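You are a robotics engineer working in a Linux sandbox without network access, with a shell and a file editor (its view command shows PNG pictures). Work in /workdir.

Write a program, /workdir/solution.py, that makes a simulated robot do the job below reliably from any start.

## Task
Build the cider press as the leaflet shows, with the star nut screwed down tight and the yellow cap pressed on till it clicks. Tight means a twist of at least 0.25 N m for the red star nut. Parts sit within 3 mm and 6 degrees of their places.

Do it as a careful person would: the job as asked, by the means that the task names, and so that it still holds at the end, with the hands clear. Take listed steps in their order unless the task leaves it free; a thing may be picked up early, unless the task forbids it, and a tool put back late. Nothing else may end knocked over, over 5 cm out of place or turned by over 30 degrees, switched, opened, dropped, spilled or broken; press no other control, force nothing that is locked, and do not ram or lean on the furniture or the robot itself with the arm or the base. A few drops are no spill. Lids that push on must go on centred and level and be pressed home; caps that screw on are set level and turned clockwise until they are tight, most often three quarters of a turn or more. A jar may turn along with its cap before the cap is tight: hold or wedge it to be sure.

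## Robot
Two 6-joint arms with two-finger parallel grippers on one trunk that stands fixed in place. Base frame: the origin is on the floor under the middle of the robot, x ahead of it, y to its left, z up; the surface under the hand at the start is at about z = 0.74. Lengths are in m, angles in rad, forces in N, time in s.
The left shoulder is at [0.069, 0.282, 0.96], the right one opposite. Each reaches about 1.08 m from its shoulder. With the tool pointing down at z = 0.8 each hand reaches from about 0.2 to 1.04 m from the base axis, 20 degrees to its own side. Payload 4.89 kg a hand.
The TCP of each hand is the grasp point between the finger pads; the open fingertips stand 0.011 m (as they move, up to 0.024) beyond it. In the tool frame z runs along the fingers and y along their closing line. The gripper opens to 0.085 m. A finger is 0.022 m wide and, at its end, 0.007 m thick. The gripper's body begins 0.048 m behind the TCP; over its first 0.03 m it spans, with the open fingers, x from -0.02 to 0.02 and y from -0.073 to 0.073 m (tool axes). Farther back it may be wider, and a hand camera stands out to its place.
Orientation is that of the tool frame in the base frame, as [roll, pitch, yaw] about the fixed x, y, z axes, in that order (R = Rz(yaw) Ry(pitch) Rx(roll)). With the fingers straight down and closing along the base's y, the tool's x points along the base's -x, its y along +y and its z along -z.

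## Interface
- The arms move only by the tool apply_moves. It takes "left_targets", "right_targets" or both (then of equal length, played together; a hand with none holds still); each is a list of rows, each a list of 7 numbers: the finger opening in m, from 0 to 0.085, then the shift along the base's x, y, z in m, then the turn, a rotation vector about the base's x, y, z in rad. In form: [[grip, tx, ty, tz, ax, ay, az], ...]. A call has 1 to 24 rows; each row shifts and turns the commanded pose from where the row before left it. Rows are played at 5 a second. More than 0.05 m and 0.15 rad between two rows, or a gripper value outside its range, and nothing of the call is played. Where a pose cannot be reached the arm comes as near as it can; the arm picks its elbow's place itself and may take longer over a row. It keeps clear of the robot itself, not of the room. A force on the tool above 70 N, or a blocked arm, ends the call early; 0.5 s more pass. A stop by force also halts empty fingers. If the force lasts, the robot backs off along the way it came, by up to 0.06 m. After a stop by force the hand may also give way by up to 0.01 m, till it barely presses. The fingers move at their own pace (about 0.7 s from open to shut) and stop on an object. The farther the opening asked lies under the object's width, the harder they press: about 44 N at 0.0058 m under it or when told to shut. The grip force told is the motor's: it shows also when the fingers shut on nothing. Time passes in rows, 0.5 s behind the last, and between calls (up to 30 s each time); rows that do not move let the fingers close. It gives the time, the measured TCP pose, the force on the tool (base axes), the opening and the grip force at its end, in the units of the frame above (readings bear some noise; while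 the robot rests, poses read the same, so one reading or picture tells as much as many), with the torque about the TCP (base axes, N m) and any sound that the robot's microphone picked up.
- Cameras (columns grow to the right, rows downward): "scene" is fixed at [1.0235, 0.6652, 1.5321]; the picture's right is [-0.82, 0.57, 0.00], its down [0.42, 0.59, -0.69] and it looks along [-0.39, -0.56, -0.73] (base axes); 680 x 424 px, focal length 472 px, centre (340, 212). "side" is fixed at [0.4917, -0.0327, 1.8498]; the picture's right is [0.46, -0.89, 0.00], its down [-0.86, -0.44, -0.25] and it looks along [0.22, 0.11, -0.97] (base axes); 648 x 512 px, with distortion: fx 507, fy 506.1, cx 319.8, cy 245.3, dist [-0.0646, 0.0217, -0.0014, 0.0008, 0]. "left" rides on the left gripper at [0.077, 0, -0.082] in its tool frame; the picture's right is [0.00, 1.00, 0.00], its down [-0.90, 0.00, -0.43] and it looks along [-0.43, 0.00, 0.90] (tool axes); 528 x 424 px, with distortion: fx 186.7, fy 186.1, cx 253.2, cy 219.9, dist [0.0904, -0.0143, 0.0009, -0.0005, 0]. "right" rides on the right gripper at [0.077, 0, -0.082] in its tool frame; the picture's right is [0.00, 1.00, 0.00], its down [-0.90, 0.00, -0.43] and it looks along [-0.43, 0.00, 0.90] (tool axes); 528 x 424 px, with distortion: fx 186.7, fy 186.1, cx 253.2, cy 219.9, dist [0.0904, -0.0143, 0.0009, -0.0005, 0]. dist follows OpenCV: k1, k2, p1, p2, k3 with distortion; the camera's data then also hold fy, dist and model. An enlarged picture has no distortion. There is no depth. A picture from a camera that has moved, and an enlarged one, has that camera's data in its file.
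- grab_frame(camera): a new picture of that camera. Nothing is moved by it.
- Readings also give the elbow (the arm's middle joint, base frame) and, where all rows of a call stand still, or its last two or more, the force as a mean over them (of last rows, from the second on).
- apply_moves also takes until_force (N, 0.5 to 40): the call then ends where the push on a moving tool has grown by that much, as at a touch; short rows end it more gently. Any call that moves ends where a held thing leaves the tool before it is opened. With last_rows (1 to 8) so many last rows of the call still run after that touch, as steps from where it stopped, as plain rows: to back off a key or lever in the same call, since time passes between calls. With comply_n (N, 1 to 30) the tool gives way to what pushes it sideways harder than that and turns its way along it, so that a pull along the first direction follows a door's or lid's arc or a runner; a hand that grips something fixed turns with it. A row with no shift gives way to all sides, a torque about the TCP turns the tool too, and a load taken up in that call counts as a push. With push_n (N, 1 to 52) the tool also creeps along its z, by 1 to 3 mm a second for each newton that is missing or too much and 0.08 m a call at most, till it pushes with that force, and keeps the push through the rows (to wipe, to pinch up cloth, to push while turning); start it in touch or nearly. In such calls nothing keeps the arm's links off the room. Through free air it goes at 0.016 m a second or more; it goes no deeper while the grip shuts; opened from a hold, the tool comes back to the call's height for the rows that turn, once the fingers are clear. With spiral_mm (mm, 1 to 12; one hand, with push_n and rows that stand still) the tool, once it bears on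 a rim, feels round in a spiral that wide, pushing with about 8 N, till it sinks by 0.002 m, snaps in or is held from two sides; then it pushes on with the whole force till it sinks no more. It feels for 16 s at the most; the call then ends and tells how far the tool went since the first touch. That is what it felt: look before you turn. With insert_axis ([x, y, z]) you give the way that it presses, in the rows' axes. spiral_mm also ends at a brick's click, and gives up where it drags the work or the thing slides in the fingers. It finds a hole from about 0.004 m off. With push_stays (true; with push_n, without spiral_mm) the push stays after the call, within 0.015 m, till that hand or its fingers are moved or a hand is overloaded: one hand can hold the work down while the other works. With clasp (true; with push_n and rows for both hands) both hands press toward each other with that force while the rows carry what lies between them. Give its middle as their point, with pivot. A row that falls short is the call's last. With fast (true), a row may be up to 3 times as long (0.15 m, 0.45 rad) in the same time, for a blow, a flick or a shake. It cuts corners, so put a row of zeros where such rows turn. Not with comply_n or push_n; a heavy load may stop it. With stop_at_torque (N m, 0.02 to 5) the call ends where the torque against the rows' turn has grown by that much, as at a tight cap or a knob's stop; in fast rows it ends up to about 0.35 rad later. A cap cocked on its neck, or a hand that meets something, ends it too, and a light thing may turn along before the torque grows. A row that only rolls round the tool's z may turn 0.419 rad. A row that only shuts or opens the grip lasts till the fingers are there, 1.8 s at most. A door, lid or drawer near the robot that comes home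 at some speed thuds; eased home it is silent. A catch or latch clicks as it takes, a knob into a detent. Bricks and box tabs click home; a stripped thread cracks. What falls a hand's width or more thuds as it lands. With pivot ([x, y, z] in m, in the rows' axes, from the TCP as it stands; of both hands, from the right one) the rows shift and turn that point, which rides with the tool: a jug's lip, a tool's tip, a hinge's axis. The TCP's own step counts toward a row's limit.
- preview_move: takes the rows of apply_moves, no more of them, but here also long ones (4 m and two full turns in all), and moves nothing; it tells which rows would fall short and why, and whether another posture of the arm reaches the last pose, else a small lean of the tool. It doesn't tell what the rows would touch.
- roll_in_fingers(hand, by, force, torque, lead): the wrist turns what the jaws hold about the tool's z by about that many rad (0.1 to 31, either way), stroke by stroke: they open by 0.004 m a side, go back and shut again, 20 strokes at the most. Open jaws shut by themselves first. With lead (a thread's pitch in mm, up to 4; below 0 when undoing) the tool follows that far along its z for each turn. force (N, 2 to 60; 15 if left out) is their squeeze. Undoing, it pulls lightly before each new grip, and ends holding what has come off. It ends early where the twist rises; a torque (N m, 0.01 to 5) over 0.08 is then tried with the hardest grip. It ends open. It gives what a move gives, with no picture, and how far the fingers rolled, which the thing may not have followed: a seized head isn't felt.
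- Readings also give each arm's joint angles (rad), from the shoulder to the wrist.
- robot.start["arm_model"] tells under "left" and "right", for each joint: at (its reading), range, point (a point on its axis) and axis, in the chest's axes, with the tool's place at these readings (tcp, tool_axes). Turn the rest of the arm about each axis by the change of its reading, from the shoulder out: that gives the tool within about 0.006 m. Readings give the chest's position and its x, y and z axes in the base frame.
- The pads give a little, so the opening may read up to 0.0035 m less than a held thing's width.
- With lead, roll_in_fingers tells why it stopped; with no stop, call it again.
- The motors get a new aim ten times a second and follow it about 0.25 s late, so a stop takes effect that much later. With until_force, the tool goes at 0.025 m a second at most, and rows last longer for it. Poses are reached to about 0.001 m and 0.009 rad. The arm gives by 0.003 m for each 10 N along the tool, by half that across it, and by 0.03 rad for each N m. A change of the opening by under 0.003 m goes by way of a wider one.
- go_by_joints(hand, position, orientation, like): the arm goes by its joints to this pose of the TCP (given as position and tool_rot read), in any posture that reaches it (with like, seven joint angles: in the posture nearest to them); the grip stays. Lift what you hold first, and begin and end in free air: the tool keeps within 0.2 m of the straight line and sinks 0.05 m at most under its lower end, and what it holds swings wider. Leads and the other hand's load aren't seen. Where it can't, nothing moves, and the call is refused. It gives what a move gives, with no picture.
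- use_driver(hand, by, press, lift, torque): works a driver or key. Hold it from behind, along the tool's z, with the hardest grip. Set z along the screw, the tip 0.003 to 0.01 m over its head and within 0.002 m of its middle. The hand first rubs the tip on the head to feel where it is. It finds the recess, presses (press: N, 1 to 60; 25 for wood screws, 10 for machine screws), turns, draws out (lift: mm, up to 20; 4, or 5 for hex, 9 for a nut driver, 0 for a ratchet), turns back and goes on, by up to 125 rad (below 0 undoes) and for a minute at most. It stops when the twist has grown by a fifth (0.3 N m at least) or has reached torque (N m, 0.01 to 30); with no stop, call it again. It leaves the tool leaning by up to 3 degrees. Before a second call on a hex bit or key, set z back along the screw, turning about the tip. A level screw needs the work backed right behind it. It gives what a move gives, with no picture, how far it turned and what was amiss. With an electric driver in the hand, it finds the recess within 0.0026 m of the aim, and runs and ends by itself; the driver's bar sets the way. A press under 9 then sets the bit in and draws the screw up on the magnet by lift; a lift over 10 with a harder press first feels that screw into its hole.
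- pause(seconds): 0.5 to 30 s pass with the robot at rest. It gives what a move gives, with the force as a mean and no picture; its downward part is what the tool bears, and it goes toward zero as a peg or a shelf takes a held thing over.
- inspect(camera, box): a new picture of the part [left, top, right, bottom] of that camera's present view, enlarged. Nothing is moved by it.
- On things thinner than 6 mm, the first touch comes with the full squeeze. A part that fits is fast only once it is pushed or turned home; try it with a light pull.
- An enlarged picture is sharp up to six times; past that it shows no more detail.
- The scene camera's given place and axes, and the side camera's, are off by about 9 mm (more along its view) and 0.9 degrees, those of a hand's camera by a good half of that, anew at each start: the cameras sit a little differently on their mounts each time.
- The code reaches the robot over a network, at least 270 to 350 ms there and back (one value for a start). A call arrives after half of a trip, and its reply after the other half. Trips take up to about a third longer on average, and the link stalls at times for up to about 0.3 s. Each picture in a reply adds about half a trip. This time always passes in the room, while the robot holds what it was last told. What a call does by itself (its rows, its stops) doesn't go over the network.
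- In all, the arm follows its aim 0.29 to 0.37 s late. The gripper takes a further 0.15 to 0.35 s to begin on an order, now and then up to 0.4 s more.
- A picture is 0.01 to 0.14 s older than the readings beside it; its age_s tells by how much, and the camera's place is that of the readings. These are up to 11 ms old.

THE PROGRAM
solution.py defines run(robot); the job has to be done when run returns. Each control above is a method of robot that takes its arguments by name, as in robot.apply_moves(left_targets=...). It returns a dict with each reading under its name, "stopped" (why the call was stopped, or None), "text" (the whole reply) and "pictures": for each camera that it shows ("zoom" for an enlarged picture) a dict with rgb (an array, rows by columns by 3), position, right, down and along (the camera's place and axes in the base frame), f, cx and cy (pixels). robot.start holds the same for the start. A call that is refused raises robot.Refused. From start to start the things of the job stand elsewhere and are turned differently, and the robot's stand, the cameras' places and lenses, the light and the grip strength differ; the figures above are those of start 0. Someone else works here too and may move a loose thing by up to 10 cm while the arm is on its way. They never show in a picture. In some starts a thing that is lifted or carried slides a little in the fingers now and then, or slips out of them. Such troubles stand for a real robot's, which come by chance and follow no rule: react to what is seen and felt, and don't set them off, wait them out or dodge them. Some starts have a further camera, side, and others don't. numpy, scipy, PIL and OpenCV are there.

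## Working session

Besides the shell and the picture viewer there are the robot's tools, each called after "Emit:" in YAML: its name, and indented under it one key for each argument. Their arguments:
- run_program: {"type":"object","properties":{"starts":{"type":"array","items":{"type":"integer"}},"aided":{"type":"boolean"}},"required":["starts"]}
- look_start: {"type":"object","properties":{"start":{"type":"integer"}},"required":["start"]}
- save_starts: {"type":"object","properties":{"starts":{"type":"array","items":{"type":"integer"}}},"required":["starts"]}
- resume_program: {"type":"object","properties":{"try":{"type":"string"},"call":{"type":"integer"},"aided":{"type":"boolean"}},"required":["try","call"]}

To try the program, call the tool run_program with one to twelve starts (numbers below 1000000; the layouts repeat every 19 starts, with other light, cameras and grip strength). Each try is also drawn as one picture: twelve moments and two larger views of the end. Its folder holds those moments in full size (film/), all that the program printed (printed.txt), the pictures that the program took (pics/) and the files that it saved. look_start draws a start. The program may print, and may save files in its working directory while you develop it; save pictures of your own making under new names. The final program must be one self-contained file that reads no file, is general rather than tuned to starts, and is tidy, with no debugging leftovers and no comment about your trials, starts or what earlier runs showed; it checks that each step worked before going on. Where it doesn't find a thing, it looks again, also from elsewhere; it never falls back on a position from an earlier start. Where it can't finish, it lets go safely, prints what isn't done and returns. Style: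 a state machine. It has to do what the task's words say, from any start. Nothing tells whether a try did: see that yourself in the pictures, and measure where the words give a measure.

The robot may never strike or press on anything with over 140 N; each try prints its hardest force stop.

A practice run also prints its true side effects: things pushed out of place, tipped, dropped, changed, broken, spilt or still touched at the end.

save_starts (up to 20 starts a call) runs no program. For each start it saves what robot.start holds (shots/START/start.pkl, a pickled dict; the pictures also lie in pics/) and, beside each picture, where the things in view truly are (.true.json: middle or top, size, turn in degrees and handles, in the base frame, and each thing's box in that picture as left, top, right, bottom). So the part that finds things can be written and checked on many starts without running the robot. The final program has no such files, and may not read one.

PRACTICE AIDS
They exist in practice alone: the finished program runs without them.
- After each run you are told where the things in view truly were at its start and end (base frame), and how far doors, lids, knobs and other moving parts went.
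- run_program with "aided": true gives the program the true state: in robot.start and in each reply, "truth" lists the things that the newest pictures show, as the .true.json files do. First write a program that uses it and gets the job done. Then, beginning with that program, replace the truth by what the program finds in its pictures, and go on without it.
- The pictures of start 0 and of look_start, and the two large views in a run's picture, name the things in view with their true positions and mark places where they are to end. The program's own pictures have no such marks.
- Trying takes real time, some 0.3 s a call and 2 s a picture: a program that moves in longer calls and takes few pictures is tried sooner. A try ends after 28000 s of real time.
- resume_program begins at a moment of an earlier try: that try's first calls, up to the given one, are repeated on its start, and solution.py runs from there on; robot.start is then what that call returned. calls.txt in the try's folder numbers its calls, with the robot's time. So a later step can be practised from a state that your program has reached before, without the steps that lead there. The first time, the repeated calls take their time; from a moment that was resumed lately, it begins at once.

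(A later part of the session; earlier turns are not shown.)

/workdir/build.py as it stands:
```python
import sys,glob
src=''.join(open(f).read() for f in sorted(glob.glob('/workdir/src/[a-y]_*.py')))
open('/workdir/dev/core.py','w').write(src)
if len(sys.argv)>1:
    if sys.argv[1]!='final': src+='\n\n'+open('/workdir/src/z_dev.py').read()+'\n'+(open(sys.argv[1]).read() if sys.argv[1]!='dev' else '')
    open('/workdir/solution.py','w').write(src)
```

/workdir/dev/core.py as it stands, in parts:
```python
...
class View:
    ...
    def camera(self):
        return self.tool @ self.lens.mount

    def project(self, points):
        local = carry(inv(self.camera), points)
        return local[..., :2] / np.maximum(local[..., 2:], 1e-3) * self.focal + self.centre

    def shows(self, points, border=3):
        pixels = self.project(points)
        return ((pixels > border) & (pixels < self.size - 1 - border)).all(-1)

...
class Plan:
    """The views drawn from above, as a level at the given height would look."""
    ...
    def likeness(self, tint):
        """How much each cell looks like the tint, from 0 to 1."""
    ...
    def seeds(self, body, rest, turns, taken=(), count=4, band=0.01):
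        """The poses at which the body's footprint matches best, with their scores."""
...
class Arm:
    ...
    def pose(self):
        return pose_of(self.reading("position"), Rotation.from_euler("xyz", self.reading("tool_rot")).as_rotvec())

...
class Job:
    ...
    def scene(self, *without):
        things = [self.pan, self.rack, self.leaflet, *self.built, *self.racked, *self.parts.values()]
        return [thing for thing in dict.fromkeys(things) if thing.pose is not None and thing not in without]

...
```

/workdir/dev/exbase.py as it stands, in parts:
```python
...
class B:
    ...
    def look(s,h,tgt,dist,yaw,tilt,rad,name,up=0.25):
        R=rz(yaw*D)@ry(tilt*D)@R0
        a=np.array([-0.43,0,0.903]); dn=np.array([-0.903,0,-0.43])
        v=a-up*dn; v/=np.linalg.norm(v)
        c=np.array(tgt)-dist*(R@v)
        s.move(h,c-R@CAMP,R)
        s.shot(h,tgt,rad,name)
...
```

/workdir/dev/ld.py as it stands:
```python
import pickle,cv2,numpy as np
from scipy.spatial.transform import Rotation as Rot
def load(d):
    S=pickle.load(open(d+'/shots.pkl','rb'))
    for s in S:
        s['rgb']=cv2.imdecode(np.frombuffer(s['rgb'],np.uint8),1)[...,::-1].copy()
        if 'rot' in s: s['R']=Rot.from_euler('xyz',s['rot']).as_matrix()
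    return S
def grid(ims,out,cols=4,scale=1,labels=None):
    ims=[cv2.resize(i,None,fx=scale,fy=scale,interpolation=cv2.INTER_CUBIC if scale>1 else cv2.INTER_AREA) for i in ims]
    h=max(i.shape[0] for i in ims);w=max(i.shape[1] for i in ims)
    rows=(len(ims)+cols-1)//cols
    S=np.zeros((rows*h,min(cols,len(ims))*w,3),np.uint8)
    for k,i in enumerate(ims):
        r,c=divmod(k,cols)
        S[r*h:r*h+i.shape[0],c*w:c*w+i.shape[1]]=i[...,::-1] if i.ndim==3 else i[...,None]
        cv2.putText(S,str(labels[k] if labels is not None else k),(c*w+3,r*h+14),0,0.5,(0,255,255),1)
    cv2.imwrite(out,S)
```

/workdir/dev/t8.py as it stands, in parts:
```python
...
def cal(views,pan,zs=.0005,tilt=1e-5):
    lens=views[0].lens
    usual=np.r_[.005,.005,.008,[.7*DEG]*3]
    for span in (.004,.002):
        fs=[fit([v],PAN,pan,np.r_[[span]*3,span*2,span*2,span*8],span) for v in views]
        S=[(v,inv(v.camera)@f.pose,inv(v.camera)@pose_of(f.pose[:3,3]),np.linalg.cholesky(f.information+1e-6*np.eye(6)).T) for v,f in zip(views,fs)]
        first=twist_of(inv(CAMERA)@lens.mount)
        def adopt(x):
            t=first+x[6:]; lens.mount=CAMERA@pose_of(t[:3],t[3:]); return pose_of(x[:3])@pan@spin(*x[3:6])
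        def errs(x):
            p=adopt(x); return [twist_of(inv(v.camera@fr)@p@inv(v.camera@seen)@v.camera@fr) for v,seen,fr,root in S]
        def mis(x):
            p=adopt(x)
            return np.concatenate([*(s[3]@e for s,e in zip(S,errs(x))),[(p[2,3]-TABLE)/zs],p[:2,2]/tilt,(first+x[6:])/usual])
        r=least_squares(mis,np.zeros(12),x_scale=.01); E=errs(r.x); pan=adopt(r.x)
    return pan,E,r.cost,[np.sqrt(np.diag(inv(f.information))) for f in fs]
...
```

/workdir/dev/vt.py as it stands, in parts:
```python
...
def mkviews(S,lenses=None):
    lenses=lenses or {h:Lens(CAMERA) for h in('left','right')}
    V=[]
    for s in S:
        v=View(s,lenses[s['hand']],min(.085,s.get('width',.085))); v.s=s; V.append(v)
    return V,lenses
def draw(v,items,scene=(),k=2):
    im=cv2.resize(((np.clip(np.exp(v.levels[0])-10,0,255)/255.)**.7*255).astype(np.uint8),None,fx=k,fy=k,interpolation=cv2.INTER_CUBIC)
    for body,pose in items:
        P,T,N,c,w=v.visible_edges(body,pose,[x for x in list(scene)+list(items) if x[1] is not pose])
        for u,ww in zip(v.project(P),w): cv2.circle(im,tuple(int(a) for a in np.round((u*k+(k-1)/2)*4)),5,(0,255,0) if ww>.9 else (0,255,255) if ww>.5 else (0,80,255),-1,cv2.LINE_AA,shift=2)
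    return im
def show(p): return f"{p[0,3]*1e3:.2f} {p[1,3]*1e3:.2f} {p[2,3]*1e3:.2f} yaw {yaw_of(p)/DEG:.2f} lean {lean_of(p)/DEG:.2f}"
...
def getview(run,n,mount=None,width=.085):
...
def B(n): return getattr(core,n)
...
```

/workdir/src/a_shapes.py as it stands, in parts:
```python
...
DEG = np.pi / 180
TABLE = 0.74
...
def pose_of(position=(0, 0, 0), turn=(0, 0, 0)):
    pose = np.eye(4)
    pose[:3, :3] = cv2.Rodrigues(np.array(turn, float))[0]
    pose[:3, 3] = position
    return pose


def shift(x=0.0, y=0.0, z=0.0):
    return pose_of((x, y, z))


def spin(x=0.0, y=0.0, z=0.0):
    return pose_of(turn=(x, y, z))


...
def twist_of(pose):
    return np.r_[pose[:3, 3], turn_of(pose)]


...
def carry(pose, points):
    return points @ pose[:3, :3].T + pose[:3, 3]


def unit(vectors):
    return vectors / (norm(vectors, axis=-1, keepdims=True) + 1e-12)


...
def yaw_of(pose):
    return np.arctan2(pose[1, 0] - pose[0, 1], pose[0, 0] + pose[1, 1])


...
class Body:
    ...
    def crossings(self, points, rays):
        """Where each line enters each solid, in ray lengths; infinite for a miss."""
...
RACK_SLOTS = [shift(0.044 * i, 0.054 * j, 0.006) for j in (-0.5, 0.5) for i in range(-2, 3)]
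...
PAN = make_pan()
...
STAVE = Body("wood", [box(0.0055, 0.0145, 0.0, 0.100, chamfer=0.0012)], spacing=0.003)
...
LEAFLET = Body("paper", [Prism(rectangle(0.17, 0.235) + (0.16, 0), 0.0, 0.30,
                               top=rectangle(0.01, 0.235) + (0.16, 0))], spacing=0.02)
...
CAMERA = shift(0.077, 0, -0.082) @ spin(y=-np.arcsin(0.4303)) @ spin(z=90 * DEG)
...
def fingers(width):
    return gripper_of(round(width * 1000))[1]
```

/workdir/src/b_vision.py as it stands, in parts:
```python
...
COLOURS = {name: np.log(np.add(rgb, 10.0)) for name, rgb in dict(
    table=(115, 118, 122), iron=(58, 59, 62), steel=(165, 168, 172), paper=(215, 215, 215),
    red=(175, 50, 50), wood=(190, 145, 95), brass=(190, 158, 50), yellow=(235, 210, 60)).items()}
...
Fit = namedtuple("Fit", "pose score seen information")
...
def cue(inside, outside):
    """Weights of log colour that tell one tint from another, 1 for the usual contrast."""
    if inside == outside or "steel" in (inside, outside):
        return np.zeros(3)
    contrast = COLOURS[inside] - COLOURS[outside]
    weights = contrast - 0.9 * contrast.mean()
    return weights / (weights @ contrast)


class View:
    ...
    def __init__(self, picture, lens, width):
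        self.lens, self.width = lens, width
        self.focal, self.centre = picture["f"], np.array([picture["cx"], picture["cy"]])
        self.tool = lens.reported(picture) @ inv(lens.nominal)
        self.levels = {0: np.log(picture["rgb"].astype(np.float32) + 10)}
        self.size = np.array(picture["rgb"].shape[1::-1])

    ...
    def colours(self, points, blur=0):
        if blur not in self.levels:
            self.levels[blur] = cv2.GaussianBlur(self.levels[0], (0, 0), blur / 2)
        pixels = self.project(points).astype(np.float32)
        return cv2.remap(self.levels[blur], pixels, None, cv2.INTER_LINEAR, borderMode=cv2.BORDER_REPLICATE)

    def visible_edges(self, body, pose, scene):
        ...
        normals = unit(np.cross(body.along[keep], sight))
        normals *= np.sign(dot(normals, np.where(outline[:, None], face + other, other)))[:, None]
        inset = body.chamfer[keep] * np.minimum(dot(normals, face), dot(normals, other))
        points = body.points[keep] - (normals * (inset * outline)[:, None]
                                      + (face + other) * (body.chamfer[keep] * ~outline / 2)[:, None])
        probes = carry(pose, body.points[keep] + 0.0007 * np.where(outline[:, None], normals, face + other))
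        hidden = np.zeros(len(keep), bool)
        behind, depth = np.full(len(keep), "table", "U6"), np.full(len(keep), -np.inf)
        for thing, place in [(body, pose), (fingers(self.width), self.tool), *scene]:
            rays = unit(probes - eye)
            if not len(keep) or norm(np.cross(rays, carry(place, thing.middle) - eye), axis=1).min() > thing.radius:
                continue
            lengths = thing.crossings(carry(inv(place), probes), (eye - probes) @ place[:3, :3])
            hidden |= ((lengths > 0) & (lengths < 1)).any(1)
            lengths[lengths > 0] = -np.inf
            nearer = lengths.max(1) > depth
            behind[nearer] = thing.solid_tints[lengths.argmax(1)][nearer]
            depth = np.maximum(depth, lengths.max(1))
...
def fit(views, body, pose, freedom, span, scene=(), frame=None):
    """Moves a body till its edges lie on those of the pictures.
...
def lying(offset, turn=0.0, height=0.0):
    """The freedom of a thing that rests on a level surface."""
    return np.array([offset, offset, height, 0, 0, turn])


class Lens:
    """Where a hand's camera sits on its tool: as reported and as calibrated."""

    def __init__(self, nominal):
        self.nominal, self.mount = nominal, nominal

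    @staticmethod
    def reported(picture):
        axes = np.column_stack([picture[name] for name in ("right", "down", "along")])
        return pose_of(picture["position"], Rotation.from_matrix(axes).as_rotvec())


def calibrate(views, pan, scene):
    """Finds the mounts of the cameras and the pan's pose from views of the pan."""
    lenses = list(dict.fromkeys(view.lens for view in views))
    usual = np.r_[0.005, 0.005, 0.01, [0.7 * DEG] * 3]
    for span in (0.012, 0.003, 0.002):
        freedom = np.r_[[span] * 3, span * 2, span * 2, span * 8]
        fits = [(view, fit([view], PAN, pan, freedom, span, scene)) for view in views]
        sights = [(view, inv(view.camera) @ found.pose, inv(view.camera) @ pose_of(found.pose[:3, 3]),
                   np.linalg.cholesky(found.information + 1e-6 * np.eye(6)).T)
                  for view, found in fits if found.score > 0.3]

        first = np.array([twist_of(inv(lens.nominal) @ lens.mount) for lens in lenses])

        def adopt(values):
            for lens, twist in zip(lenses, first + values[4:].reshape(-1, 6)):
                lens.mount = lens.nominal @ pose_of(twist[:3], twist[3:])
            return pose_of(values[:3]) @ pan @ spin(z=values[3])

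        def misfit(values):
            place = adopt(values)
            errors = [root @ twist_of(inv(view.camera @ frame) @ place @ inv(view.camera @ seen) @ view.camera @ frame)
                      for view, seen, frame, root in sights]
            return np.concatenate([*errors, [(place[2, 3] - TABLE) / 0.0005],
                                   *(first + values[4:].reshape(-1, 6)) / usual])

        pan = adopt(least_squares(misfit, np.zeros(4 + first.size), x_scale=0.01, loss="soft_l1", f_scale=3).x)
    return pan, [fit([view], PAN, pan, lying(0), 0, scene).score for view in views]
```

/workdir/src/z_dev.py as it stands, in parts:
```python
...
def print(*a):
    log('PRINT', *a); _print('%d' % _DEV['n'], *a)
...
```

```bash
cd /workdir; nproc; python3 - <<'E'
s=open('src/b_vision.py').read()
i=s.index('def calibrate(')
s=s[:i]+'''def calibrate(views, pan, scene):
    """Finds the mount of a camera, and the pan's pose as its arm measures it, from views of the pan."""
    lens, usual = views[0].lens, np.r_[0.005, 0.005, 0.008, [0.7 * DEG] * 3]
    for span in (0.012, 0.003, 0.002):
        freedom = np.r_[[span] * 3, span * 2, span * 2, span * 8]
        fits = [(view, fit([view], PAN, pan, freedom, span, scene)) for view in views]
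        sights = [(view, inv(view.camera) @ found.pose, inv(view.camera) @ pose_of(found.pose[:3, 3]),
                   np.linalg.cholesky(found.information + 1e-6 * np.eye(6)).T)
                  for view, found in fits if found.score > 0.3]
        first = twist_of(inv(CAMERA) @ lens.mount)

        def adopt(values):
            twist = first + values[6:]
            lens.mount = CAMERA @ pose_of(twist[:3], twist[3:])
            return pose_of(values[:3]) @ pan @ spin(*values[3:6])

        def misfit(values):
            place = adopt(values)
            errors = [root @ twist_of(inv(view.camera @ frame) @ place @ inv(view.camera @ seen) @ view.camera @ frame)
                      for view, seen, frame, root in sights]
            return np.concatenate([*errors, [(place[2, 3] - TABLE) / 0.002], place[:2, 2] / 0.002,
                                   (first + values[6:]) / usual])

        pan = adopt(least_squares(misfit, np.zeros(12), x_scale=0.01, loss="soft_l1", f_scale=3).x)
    return pan, min(fit([view], PAN, pan, lying(0), 0, scene).score for view in views)
'''
s=s.replace("inv(lens.nominal)","inv(CAMERA)").replace('''    def __init__(self, nominal):
        self.nominal, self.mount = nominal, nominal
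''','''    def __init__(self):
        self.mount = CAMERA
''').replace("Where a hand's camera sits on its tool: as reported and as calibrated.","Where a hand's camera sits on its tool.")
open('src/b_vision.py','w').write(s)
E
sed -i 's/Lens(CAMERA)/Lens()/g' src/*.py dev/vt.py; python3 build.py; cd dev; cat > t9.py <<'E'
from vt import *
import sys
def survey(run):
    F=[f for f in fits(run) if f['state']=='calibrate']
    pan=F[0]['start']; ns=sorted({f['views'][0][0] for f in F})
    Ls=[Lens(),Lens()]
    for k in (0,1):
        p,s=calibrate([getview(run,n,Ls[k]) for n in ns[4*k:4*k+4]],pan,[]); print(run,show(p),'%.2f'%s)
    calls=[int(l.split()[0]) for l in open(f'/workdir/runs/{run}/calls.txt') if 'inspect' in l][:8]
    return [getview(run,n,Ls[k%2]) for k,n in enumerate(calls)],p
if __name__=='__main__':
    D={st:survey(f'006_start{st}') for st in (0,4,5,1,6,16)}
    pickle.dump(D,open('surveys.pkl','wb'))
    ims=[]
    for st in (4,6,16):
        P=Plan(D[st][0],.015); ims+= [np.ascontiguousarray((np.clip(np.exp(P.colours)-10,0,255)).astype(np.uint8).transpose(1,0,2)[::-1,::-1]),np.ascontiguousarray((P.likeness('iron')*255).astype(np.uint8).T[::-1,::-1])]
    grid(ims,'/workdir/s1.png',2,1.2)
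E
python3 t9.py
```

```text
2
006_start0 746.98 96.71 740.85 yaw -86.04 lean 0.09 0.82
006_start0 748.42 97.03 739.32 yaw -85.96 lean 0.06 0.84
006_start4 678.06 119.94 741.92 yaw -88.98 lean 0.03 0.70
006_start4 677.85 121.25 740.52 yaw -88.99 lean 0.06 0.68
006_start5 552.31 -30.85 740.42 yaw -90.13 lean 0.18 0.78
006_start5 553.17 -30.91 740.19 yaw -90.53 lean 0.08 0.68
006_start1 719.31 18.20 741.65 yaw -68.18 lean 0.09 0.81
006_start1 720.39 18.97 741.39 yaw -68.02 lean 0.07 0.76
006_start6 366.65 190.99 741.32 yaw -160.22 lean 0.06 0.74
006_start6 365.70 190.55 741.07 yaw -160.70 lean 0.04 0.75
006_start16 772.63 -36.70 741.49 yaw -92.45 lean 0.04 0.83
006_start16 771.26 -36.98 740.91 yaw -92.20 lean 0.02 0.73
```

View /workdir/s1.png

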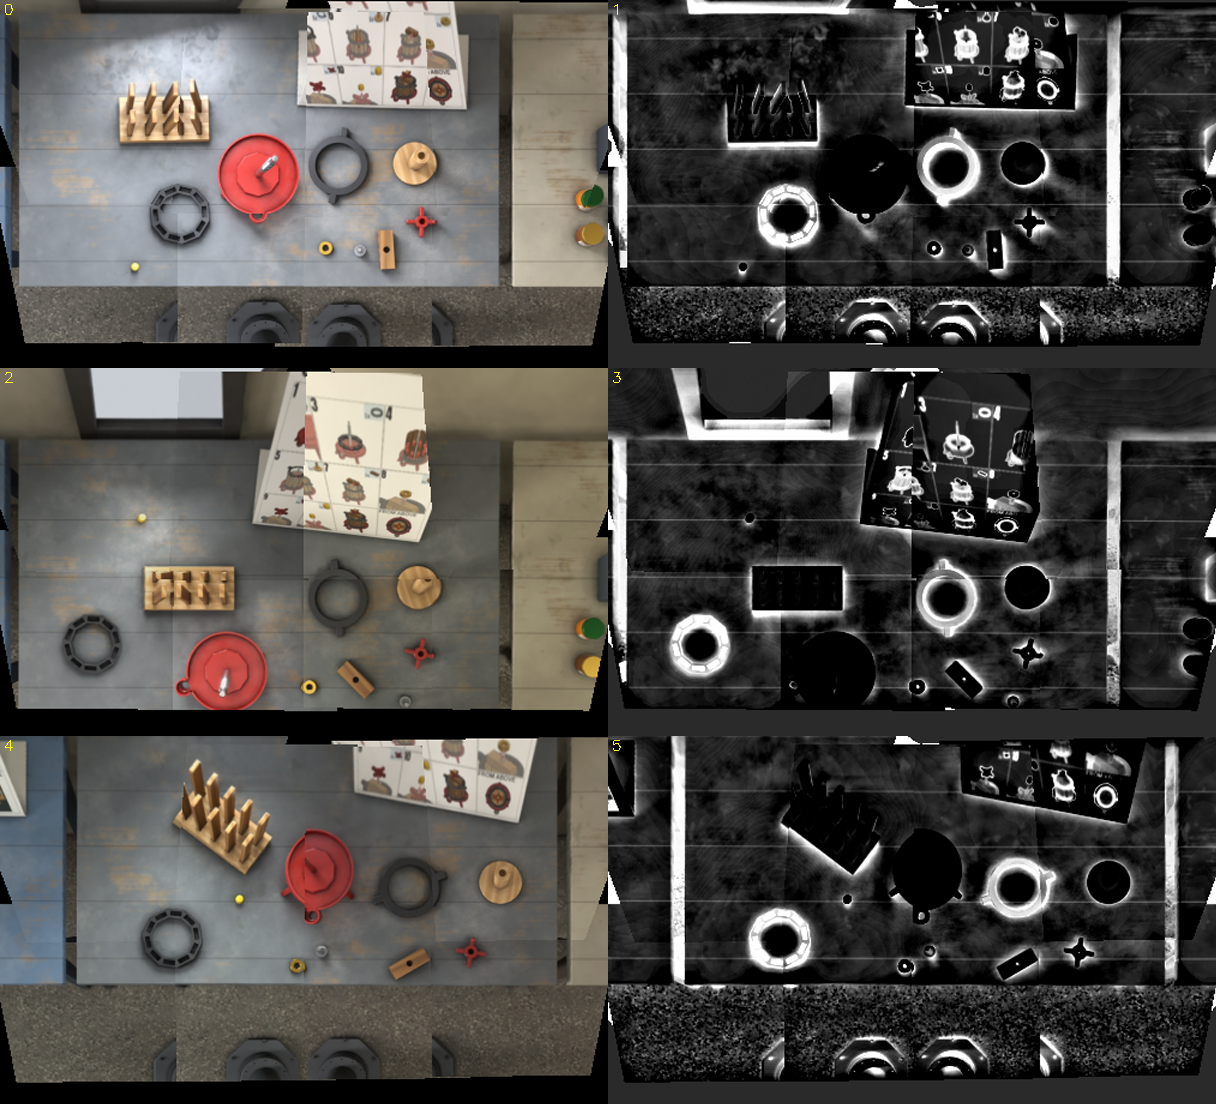

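```bash
cd /workdir/dev; cat > t10.py <<'E'
from vt import *
D=pickle.load(open('surveys.pkl','rb')); ims=[]
for st,(V,pan) in D.items():
    plan=Plan(V,.015); T=json.load(open(f'../shots/{st}/pics/000_scene.true.json'))['things']
    print(st,[(t['name'][:12],t['centre'][:2],t['yaw']) for t in T if 'hoop' in t['name'] or 'foot' in t['name']])
    for name,turns in (('HOOP',2),('FOOT',10),('CAP',None)):
        body=B(name); period=2*np.pi/(turns or 1)
        angles=np.linspace(0,period,int(period*min(16,body.radius/.006)) if turns else 1,endpoint=False)
        out=[]
        for k,(l,pose) in enumerate(plan.seeds(body,np.eye(4),angles,[(PAN,pan)],3)):
            shown=[v.shows(carry(pose,body.hull)).mean()-norm(v.camera[:2,3]-pose[:2,3]) for v in V]; v=V[np.argmax(shown)]
            f=fit([v],body,pose,lying(.006,.06*bool(turns),.003),.008)
            out.append('l%.2f s%.2f n%d (%.0f %.0f %.0f y%.0f)'%(l,f.score,f.seen,*f.pose[:3,3]*1e3,yaw_of(f.pose)/DEG))
            if name=='HOOP' and k<2 and st in(4,6,16):
                u=(v.project(f.pose[:3,3])*2).astype(int); ims.append(draw(v,[(body,f.pose)])[max(0,u[1]-170):u[1]+170,max(0,u[0]-170):u[0]+170])
        print('   ',name,*out)
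grid(ims,'/workdir/s1.png',3,1.2)
E
python3 t10.py
```

```text
0 [('slotted foot', [0.518, 0.295], 176.0), ('top hoop', [0.776, -0.109], -8.0)]
    HOOP l0.40 s0.58 n376 (776 -109 739 y171) l0.39 s0.42 n373 (517 294 741 y65) l0.18 s0.32 n205 (257 -90 737 y51)
    FOOT l0.50 s0.26 n310 (775 -111 743 y30) l0.42 s0.73 n310 (517 294 741 y31) l0.21 s0.17 n310 (720 -368 738 y20)
    CAP l0.97 s0.78 n52 (868 260 738 y-0) l0.70 s0.33 n52 (1021 -167 739 y0) l0.64 s0.35 n52 (666 -693 741 y0)
4 [('slotted foot', [0.585, 0.31], -86.0), ('top hoop', [0.706, -0.087], -10.0)]
    HOOP l0.47 s0.36 n355 (694 -98 738 y170) l0.38 s0.50 n378 (585 310 740 y36) l0.23 s0.26 n369 (1020 -84 742 y71)
    FOOT l0.53 s0.20 n318 (699 -96 739 y30) l0.47 s0.87 n318 (585 310 742 y22) l0.28 s0.17 n310 (710 -274 737 y27)
    CAP l0.64 s0.37 n52 (615 -694 741 y0) l0.60 s0.37 n52 (1010 -308 740 y0) l0.58 s0.32 n52 (941 -184 738 y-0)
5 [('slotted foot', [0.441, 0.211], -81.0), ('top hoop', [0.574, -0.228], -9.0)]
    HOOP l0.56 s0.62 n370 (574 -230 739 y170) l0.42 s0.40 n313 (434 210 735 y42) l0.23 s0.22 n372 (626 204 740 y22)
    FOOT l0.61 s0.23 n318 (569 -230 742 y31) l0.54 s0.80 n280 (441 211 740 y27) l0.29 s0.17 n313 (632 -433 739 y25)
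    CAP l0.91 s0.74 n52 (394 342 740 y0) l0.54 s0.28 n52 (855 -543 740 y-0) l0.48 s0.36 n52 (405 -488 740 y0)
1 [('slotted foot', [0.548, 0.247], -95.0), ('top hoop', [0.712, -0.258], 68.0)]
    HOOP l0.39 s0.51 n359 (713 -260 738 y69) l0.39 s0.38 n359 (547 245 741 y110) l0.21 s0.27 n370 (588 -454 737 y29)
    FOOT l0.45 s0.75 n310 (547 246 740 y13) l0.45 s0.20 n310 (711 -260 743 y31) l0.28 s0.21 n310 (582 -455 739 y-0)
    CAP l0.90 s0.76 n52 (923 101 740 y0) l0.66 s0.30 n52 (1030 -235 739 y0) l0.64 s0.54 n35 (1116 -369 742 y0)
6 [('slotted foot', [0.429, 0.529], 104.0), ('top hoop', [0.543, -0.084], -176.0)]
    HOOP l0.39 s0.33 n313 (430 529 741 y159) l0.34 s0.31 n369 (545 -86 741 y13) l0.23 s0.20 n359 (573 -289 738 y133)
    FOOT l0.49 s0.76 n280 (430 529 740 y32) l0.39 s0.19 n310 (544 -89 741 y6) l0.27 s0.19 n310 (569 -285 739 y20)
    CAP l0.70 s0.38 n52 (464 -695 741 y-0) l0.60 s0.30 n52 (802 -251 740 y-0) l0.55 s0.36 n52 (324 -6 740 y-0)
16 [('slotted foot', [0.614, 0.328], -80.0), ('top hoop', [0.742, -0.265], -69.0)]
    HOOP l0.39 s0.50 n380 (615 328 740 y128) l0.35 s0.46 n373 (741 -267 738 y111) l0.20 s0.21 n367 (554 520 741 y50)
    FOOT l0.47 s0.86 n318 (614 328 741 y27) l0.41 s0.18 n310 (738 -266 743 y32) l0.22 s0.18 n310 (751 -491 738 y21)
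    CAP l0.92 s0.91 n52 (712 161 742 y-0) l0.66 s0.44 n43 (1101 -503 742 y0) l0.54 s0.31 n52 (1045 -303 739 y-0)
```

View /workdir/s1.png

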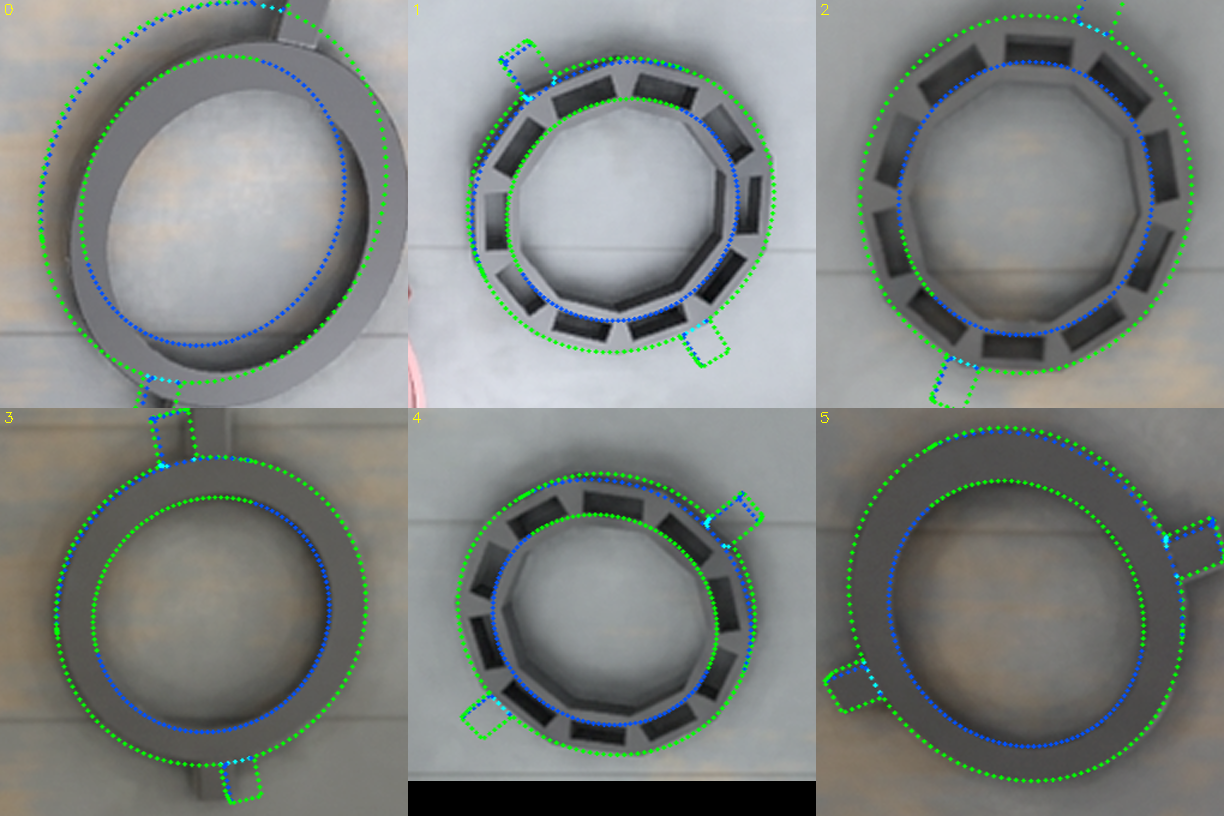

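```bash
cd /workdir; python3 - <<'E'
s=open('src/b_vision.py').read()
s=s.replace('''    if inside == outside or "steel" in (inside, outside):
''','''    if inside == outside or "steel" in (inside, outside) or {inside, outside} == {"iron", "table"}:
''')
s=s.replace('''        for thing, place in [(body, pose), (fingers(self.width), self.tool), *scene]:
''','''        for side in (-0.002, 0.0025):
            rays = (carry(pose, points + side * normals) - eye) @ self.tool[:3, :3]
            hidden |= np.isfinite(fingers(self.width).crossings(self.lens.mount[None, :3, 3], rays)).any(1)
        for thing, place in [(body, pose), *scene]:
''')
open('src/b_vision.py','w').write(s)
E
cat > src/c_detect.py <<'E'


# ---------------------------------------------------------------- finding things on the table

CELL = 0.003
CHROMA = np.array([[1, -1, 0] / np.sqrt(2), [1, 1, -2] / np.sqrt(6)]).T


def roughness(colours):
    grey = colours.mean(2)
    return cv2.blur(np.abs(cv2.GaussianBlur(grey, (0, 0), 0.7) - cv2.GaussianBlur(grey, (0, 0), 2)), (5, 5))


def likeness(colours, rough, tint):
    """How much each spot of a picture looks like the tint, from 0 to 1."""
    chroma, grey = colours @ CHROMA, colours.mean(2)
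    plain = np.exp(-(norm(chroma, axis=2) / 0.35) ** 4)
    if tint == "steel":
        return np.tanh(rough / 0.025) * plain
    if tint == "iron":
        near = cv2.medianBlur((grey * 40).astype(np.uint8), 41) / 40
        return np.clip((near - grey + 0.1) / 0.6, 0, 1) * plain
    usual = COLOURS[tint] @ CHROMA
    hue = np.arccos(np.clip(unit(chroma) @ unit(usual), -1, 1))
    return np.clip((norm(chroma, axis=2) / norm(usual) - 0.15) / 0.4, 0, 1) * np.exp(-(hue / (30 * DEG)) ** 4)


def slopes_of(image):
    """The gradient of an image, as complex numbers."""
    across, down = (cv2.Sobel(np.float32(image), -1, *order, scale=0.25) for order in ((1, 0), (0, 1)))
    return across + 1j * down


def correlate(image, kernel):
    return sum(cv2.filter2D(np.float32(part(image)), -1, np.float32(part(kernel)))
               for part in (np.real, np.imag)[:1 + np.iscomplexobj(image)])


class Plan:
    """The views drawn from above, as a level at the given height would look."""

    def __init__(self, views, height, corner=(0.2, -0.76), size=(0.92, 1.52)):
        self.views, self.corner = views, np.array(corner)
        x, y = np.meshgrid(*(low + np.arange(0, length, CELL) for low, length in zip(corner, size)))
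        self.points = np.dstack([x, y, np.full(x.shape, TABLE + height)])
        self.colours, self.rough = np.zeros(x.shape + (3,), np.float32), np.zeros(x.shape, np.float32)
        steepest = np.zeros(x.shape)
        for view in views:
            steep = unit(view.camera[:3, 3] - self.points)[..., 2] * view.shows(self.points)
            better = steep > steepest
            self.colours[better] = view.colours(self.points, 2)[better]
            self.rough[better] = view.sample(roughness(view.levels[0]), self.points)[better]
            steepest = np.maximum(steep, steepest)
        self.known = ndimage.binary_erosion(steepest > 0, iterations=2)
        self.slopes = slopes_of(self.colours.mean(2)) * self.known

    def covered(self, things):
        """The cells on which the things stand."""
        mask = np.zeros(self.known.shape, np.uint8)
        for body, pose in things:
            mask |= footprint(body, shift(*-self.corner) @ pose, mask.shape)
        return mask > 0

    def peaks(self, scores, turns, apart):
        """The best matches among score maps for several turns, from the best one down."""
        best = np.max(scores, 0)
        while True:
            cell = np.unravel_index(best.argmax(), best.shape)
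            turn = turns[np.argmax([score[cell] for score in scores])]
            yield best[cell], shift(*self.points[cell][:2], TABLE) @ spin(z=turn)
            best[norm(self.points - self.points[cell], axis=2) < apart] = -1

    def seeds(self, body, turns, taken, band=0.01):
        """The poses at which the colour and the outline of the body's footprint match best."""
        free = self.known & ~self.covered(taken)
        colour = np.where(free, likeness(self.colours, self.rough, body.tint), 0.25)
        lines = free * np.tanh(abs(self.slopes) / 0.1) * np.exp(2j * np.angle(self.slopes))
        half = int((norm(body.hull[:, :2], axis=1).max() + band) / CELL) + 2
        scores = []
        for turn in turns:
            inside = footprint(body, shift(half * CELL, half * CELL) @ spin(z=turn), (2 * half + 1,) * 2)
            depth = (ndimage.distance_transform_edt(inside) - ndimage.distance_transform_edt(1 - inside)) * CELL
            inner = np.where(depth > band, 0.3, 1.0) * inside
            outer = (depth < -1.1 * CELL) * (depth > -band - CELL)
            rim = slopes_of(inside)
            scores.append(correlate(colour, inner / inner.sum() - outer / outer.sum())
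                          + correlate(lines, abs(rim) * np.exp(2j * np.angle(rim)) / abs(rim).sum()))
        return self.peaks(scores, turns, min(0.03, body.radius))

    def detect(self, body, turns, scene):
        """The best place for a body that stands on the table and is not yet in the scene."""
        period = 2 * np.pi / (turns or 1)
        angles = np.linspace(0, period, int(period * min(20, body.radius / 0.005)) if turns else 1, endpoint=False)
        best = Fit(None, 0.0, 0, None)
        for match, pose in itertools.islice(self.seeds(body, angles, scene), 5):
            view = max(self.views, key=lambda view: view.shows(carry(pose, body.hull)).mean()
                       - norm(view.camera[:2, 3] - pose[:2, 3]))
            found = fit([view], body, pose, lying(0.005, 0.06 * bool(turns), 0.002), 0.008, scene)
            score = found.score * min(1, match / 0.7, found.seen / 30)
            if score > best.score:
                best = found._replace(score=score, pose=shift(*found.pose[:2, 3], TABLE) @ spin(z=yaw_of(found.pose)))
        return best

    def leaflet(self):
        """The leaflet's pose, from its lower edge: a long step up to bright paper with drawings on it."""
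        grey = self.colours.mean(2)
        paper = self.known * np.clip((grey - np.median(grey[self.known])) / 0.3, 0, 1)
        drawn = np.tanh(cv2.blur(self.rough, (15, 15)) / 0.025) * cv2.dilate(paper, np.ones((9, 9)))
        steps = np.tanh(abs(self.slopes) / 0.15) * np.exp(1j * np.angle(self.slopes))
        grid = np.mgrid[-80:81, -80:81][::-1] * CELL
        turns, scores = np.arange(-0.6, 0.6, 0.015), []
        for turn in turns:
            ahead, aside = np.tensordot(spin(z=-turn)[:2, :2], grid, 1)
            edge, face = ((abs(aside) < 0.21) & (low < ahead) & (ahead < high) for low, high in ((-CELL, CELL), (0, 0.08)))
            scores.append(correlate(steps, edge * np.exp(1j * turn) / edge.sum()) * correlate(drawn, face / face.sum()))
        return next(self.peaks(scores, turns, 0))


def footprint(body, pose, shape):
    mask = np.zeros(shape, np.uint8)
    for piece in sorted(body.shapes, key=lambda piece: piece.hole):
        if not piece.hole or (body.tint == "iron") != piece.dark:
            corners = carry(pose, np.r_[piece.low, piece.high])[:, :2] / CELL
            cv2.fillConvexPoly(mask, cv2.convexHull(np.rint(corners * 16).astype(np.int32)),
                               int(not piece.hole), shift=4)
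    return mask
E
python3 - <<'E'
s=open('/workdir/src/b_vision.py').read()
s=s.replace('''        pixels = self.project(points).astype(np.float32)
        return cv2.remap(self.levels[blur], pixels, None, cv2.INTER_LINEAR, borderMode=cv2.BORDER_REPLICATE)
''','''        return self.sample(self.levels[blur], points)

    def sample(self, image, points):
        pixels = self.project(points).astype(np.float32)
        return cv2.remap(image, pixels, None, cv2.INTER_LINEAR, borderMode=cv2.BORDER_REPLICATE)
''')
open('/workdir/src/b_vision.py','w').write(s)
E
python3 build.py; cd dev; cat > t10.py <<'E'
from vt import *
import sys
D=pickle.load(open('surveys.pkl','rb')); ims=[]
_f=core.fit
def lf(*a,**k):
    f=_f(*a,**k); L.append('s%.2f(%.0f %.0f y%.0f)'%(f.score,*f.pose[:2,3]*1e3,yaw_of(f.pose)/DEG)); return f
core.fit=lf
for st,(V,pan) in D.items():
    t=time.time(); s,lp=Plan(V,0).leaflet(); print(st,'leaflet %.2f'%s,show(lp),'%.1fs'%(time.time()-t))
    plan=Plan(V,.015); scene=[(LEAFLET,lp)]
    for name,turns in (('PAN',1),('RACK',2),('FOOT',10),('HOOP',2),('PLATE',None),('BLOCK',2),('NUT',4),('THRUST',None),('STRAINER',None),('CAP',None)):
        L=[]; p=Plan(V,.05) if name=='PAN' else plan
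        body=B(name); period=2*np.pi/(turns or 1)
        angles = np.linspace(0, period, int(period * min(20, body.radius / 0.005)) if turns else 1, endpoint=False)
        ms=[m for m,_ in itertools.islice(p.seeds(body,angles,scene),5)]
        f=p.detect(body,turns,scene); scene.append((body,f.pose))
        if name=='RACK': scene+=[(STAVE,f.pose@s) for s in RACK_SLOTS]
        print('  ',name,'%.2f'%f.score,*['%.2f:%s'%(m,l if k<1 or float(l[1:5])>.5 else l[:5]) for k,(m,l) in enumerate(zip(ms,L))])
    im=(np.clip(np.exp(plan.colours)-10,0,255)).astype(np.uint8); m=plan.covered(scene); im[m^ndimage.binary_erosion(m)]=(0,255,0)
    ims.append(np.ascontiguousarray(im.transpose(1,0,2)[::-1,::-1]))
grid(ims,'/workdir/s1.png',3,1)
E
python3 t10.py
```

```text
0 leaflet 0.85 926.00 -184.00 740.00 yaw -1.72 lean 0.00 4.2s
   PAN 0.87 1.50:s0.87(746 97 y-86) 0.71:s0.15 0.68:s0.24 0.60:s0.23 0.59:s0.16
   RACK 0.68 1.47:s0.68(711 404 y99) 0.95:s0.51(706 434 y99) 0.93:s0.54(715 373 y99) 0.81:s0.39 0.75:s0.23
   FOOT 0.89 1.14:s0.17(778 -109 y27) 0.98:s0.89(517 294 y31) 0.64:s0.19 0.46:s0.20 0.41:s0.25
   HOOP 0.76 1.03:s0.76(776 -109 y171) 0.56:s0.28 0.45:s0.33 0.43:s0.37 0.40:s0.35
   PLATE 0.90 1.23:s0.90(723 -366 y-0) 0.65:s0.13 0.47:s0.11 0.40:s0.11 0.39:s0.14
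   BLOCK 0.88 1.35:s0.88(559 41 y61) 0.81:s0.24 0.76:s0.29 0.74:s0.32 0.72:s0.19
   NUT 0.82 1.18:s0.82(575 -258 y10) 0.58:s0.20 0.47:s0.20 0.40:s0.19 0.36:s0.19
   THRUST 0.81 1.46:s0.81(562 -161 y0) 0.94:s0.26 0.65:s0.15 0.57:s0.29 0.51:s0.27
   STRAINER 0.92 1.39:s0.92(612 -90 y-0) 0.64:s0.60(842 32 y-0) 0.63:s0.45 0.60:s0.49 0.58:s0.39
   CAP 0.78 1.43:s0.78(867 260 y-0) 0.70:s0.13 0.67:s0.36 0.59:s0.17 0.58:s0.05
4 leaflet 0.84 857.00 -199.00 740.00 yaw -1.72 lean 0.00 3.3s
   PAN 0.88 1.66:s0.88(678 120 y-89) 0.78:s0.14 0.65:s0.14 0.64:s0.17 0.63:s0.14
   RACK 0.66 1.32:s0.66(821 349 y91) 0.81:s0.47 0.76:s0.54(822 329 y91) 0.73:s0.39 0.71:s0.33
   FOOT 0.94 1.14:s0.23(702 -97 y26) 1.12:s0.94(585 310 y22) 0.69:s0.19 0.59:s0.32 0.51:s0.16
   HOOP 0.37 1.07:s0.37(693 -98 y170) 0.67:s0.38 0.55:s0.24 0.48:s0.24 0.43:s0.36
   PLATE 0.91 1.48:s0.91(712 -278 y0) 0.63:s0.17 0.45:s0.12 0.44:s0.12 0.43:s0.13
   BLOCK 0.85 1.57:s0.85(494 -207 y3) 0.82:s0.40 0.72:s0.29 0.68:s0.25 0.63:s0.16
   NUT 0.80 1.01:s0.80(565 -295 y0) 0.50:s0.18 0.48:s0.13 0.45:s0.18 0.39:s0.22
   THRUST 0.95 1.28:s0.95(500 -53 y-0) 0.80:s0.30 0.61:s0.28 0.59:s0.23 0.57:s0.19
   STRAINER 0.81 1.17:s0.81(493 -140 y-0) 0.80:s0.41 0.70:s0.49 0.68:s0.58(473 -503 y0) 0.59:s0.39
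   CAP 0.72 1.05:s0.72(452 422 y-0) 0.80:s0.37 0.69:s0.35 0.67:s0.33 0.65:s0.71(452 422 y-0)
5 leaflet 0.83 734.00 -373.00 740.00 yaw -0.86 lean 0.00 3.4s
   PAN 0.85 1.32:s0.85(553 -31 y-91) 0.74:s0.17 0.68:s0.12 0.66:s0.15 0.65:s0.17
   RACK 0.71 1.70:s0.71(644 257 y74) 1.10:s0.48 1.09:s0.69(649 275 y74) 0.93:s0.52(661 315 y74) 0.89:s0.38
   FOOT 0.93 1.34:s0.21(563 -231 y31) 1.22:s0.93(441 211 y27) 0.68:s0.20 0.43:s0.15 0.41:s0.24
   HOOP 0.71 1.20:s0.71(574 -229 y170) 0.59:s0.32 0.55:s0.31 0.47:s0.24 0.41:s0.25
   PLATE 0.88 1.56:s0.88(635 -434 y0) 0.61:s0.15 0.46:s0.13 0.42:s0.08 0.42:s0.09
   BLOCK 0.88 1.58:s0.88(394 -252 y63) 0.83:s0.43 0.74:s0.28 0.73:s0.09 0.69:s0.01
   NUT 0.69 1.09:s0.69(497 -438 y12) 0.32:s0.01 0.29:s0.13 0.29:s0.14 0.27:s0.16
   THRUST 0.85 1.20:s0.85(404 -481 y0) 0.75:s0.24 0.62:s0.11 0.51:s0.19 0.50:s0.25
   STRAINER 0.83 1.28:s0.83(366 -341 y-0) 0.74:s0.39 0.72:s0.35 0.67:s0.42 0.65:s0.51(391 343 y0)
   CAP 0.75 1.48:s0.75(394 342 y0) 0.85:s0.11 0.64:s0.03 0.60:s0.09 0.54:s0.04
1 leaflet 0.88 935.00 -238.00 740.00 yaw -0.86 lean 0.00 4.2s
   PAN 0.83 1.39:s0.83(719 18 y-68) 0.71:s0.12 0.68:s0.24 0.58:s0.18 0.57:s0.16
   RACK 0.68 1.40:s0.68(754 292 y71) 0.89:s0.45 0.87:s0.52(744 262 y71) 0.73:s0.39 0.69:s0.41
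   FOOT 0.88 1.11:s0.17(714 -259 y-2) 1.10:s0.88(547 246 y13) 0.75:s0.20 0.46:s0.20 0.43:s0.15
   HOOP 0.72 0.98:s0.72(712 -258 y68) 0.60:s0.31 0.56:s0.37 0.45:s0.33 0.43:s0.34
   PLATE 0.87 1.47:s0.87(585 -455 y0) 0.71:s0.16 0.71:s0.15 0.45:s0.08 0.45:s0.09
   BLOCK 0.82 1.59:s0.82(516 30 y108) 0.79:s0.09 0.79:s0.26 0.74:s0.18 0.74:s0.37
   NUT 0.73 1.21:s0.73(536 -190 y67) 0.44:s0.16 0.37:s0.18 0.36:s0.23 0.31:s0.05
   THRUST 0.89 1.40:s0.89(534 -91 y-0) 0.82:s0.24 0.51:s0.16 0.49:s0.13 0.48:s0.16
   STRAINER 0.72 0.99:s0.72(536 -294 y0) 0.73:s0.45 0.66:s0.47 0.64:s0.45 0.62:s0.39
   CAP 0.76 1.09:s0.76(923 101 y0) 0.98:s0.76(923 101 y0) 0.69:s0.06 0.68:s0.14 0.68:s0.11
6 leaflet 0.84 710.00 -79.00 740.00 yaw -6.88 lean 0.00 4.9s
   PAN 0.81 1.31:s0.81(367 191 y-160) 0.65:s0.18 0.61:s0.14 0.60:s0.11 0.55:s0.16
   RACK 0.68 1.92:s0.68(570 284 y90) 1.24:s0.47 1.14:s0.50 1.03:s0.41 1.02:s0.37
   FOOT 0.91 1.17:s0.91(430 529 y32) 1.00:s0.19 0.66:s0.20 0.48:s0.15 0.41:s0.15
   HOOP 0.64 0.89:s0.64(544 -84 y2) 0.59:s0.25 0.56:s0.41 0.45:s0.30 0.40:s0.27
   PLATE 0.84 1.39:s0.84(571 -288 y-0) 0.58:s0.13 0.42:s0.09 0.41:s0.08 0.40:s0.12
   BLOCK 0.86 1.64:s0.86(341 -131 y45) 0.72:s0.37 0.71:s0.12 0.71:s0.37 0.70:s0.15
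   NUT 0.75 1.15:s0.75(405 -291 y77) 0.47:s0.00 0.46:s0.05 0.46:s0.19 0.41:s0.00
   THRUST 0.75 1.52:s0.75(320 -13 y-0) 0.74:s0.27 0.66:s0.27 0.61:s0.23 0.55:s0.00
   STRAINER 0.80 1.15:s0.80(284 -254 y0) 0.72:s0.42 0.70:s0.00 0.60:s0.51(407 -507 y0) 0.60:s0.33
   CAP 0.72 0.95:s0.72(746 404 y-0) 0.82:s0.01 0.72:s0.30 0.72:s0.38 0.66:s0.35
16 leaflet 0.89 950.00 -331.00 740.00 yaw -11.17 lean 0.00 3.4s
   PAN 0.83 1.38:s0.83(771 -37 y-92) 0.75:s0.16 0.69:s0.27 0.59:s0.17 0.57:s0.17
   RACK 0.66 1.05:s0.66(886 202 y53) 0.74:s0.11 0.71:s0.12 0.70:s0.46 0.69:s0.36
   FOOT 0.94 1.19:s0.94(614 328 y27) 1.03:s0.15 0.57:s0.17 0.55:s0.28 0.46:s0.30
   HOOP 0.71 0.91:s0.71(740 -265 y111) 0.65:s0.38 0.47:s0.32 0.46:s0.32 0.44:s0.23
   PLATE 0.89 1.54:s0.89(754 -492 y0) 0.62:s0.12 0.48:s0.09 0.45:s0.11 0.42:s0.11
   BLOCK 0.90 1.62:s0.90(549 -263 y120) 0.78:s0.38 0.74:s0.37 0.71:s0.22 0.70:s0.21
   NUT 0.70 1.11:s0.70(579 -418 y82) 0.52:s0.22 0.39:s0.13 0.38:s0.16 0.37:s0.27
   THRUST 0.90 1.25:s0.90(546 14 y0) 0.85:s0.27 0.68:s0.90(1015 270 y-0) 0.62:s0.00 0.58:s0.00
   STRAINER 0.81 1.02:s0.81(582 -44 y0) 0.76:s0.33 0.75:s0.44 0.74:s0.45 0.65:s0.47
   CAP 0.91 1.56:s0.91(712 161 y-0) 0.81:s0.00 0.78:s0.13 0.75:s0.00 0.72:s0.03
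```

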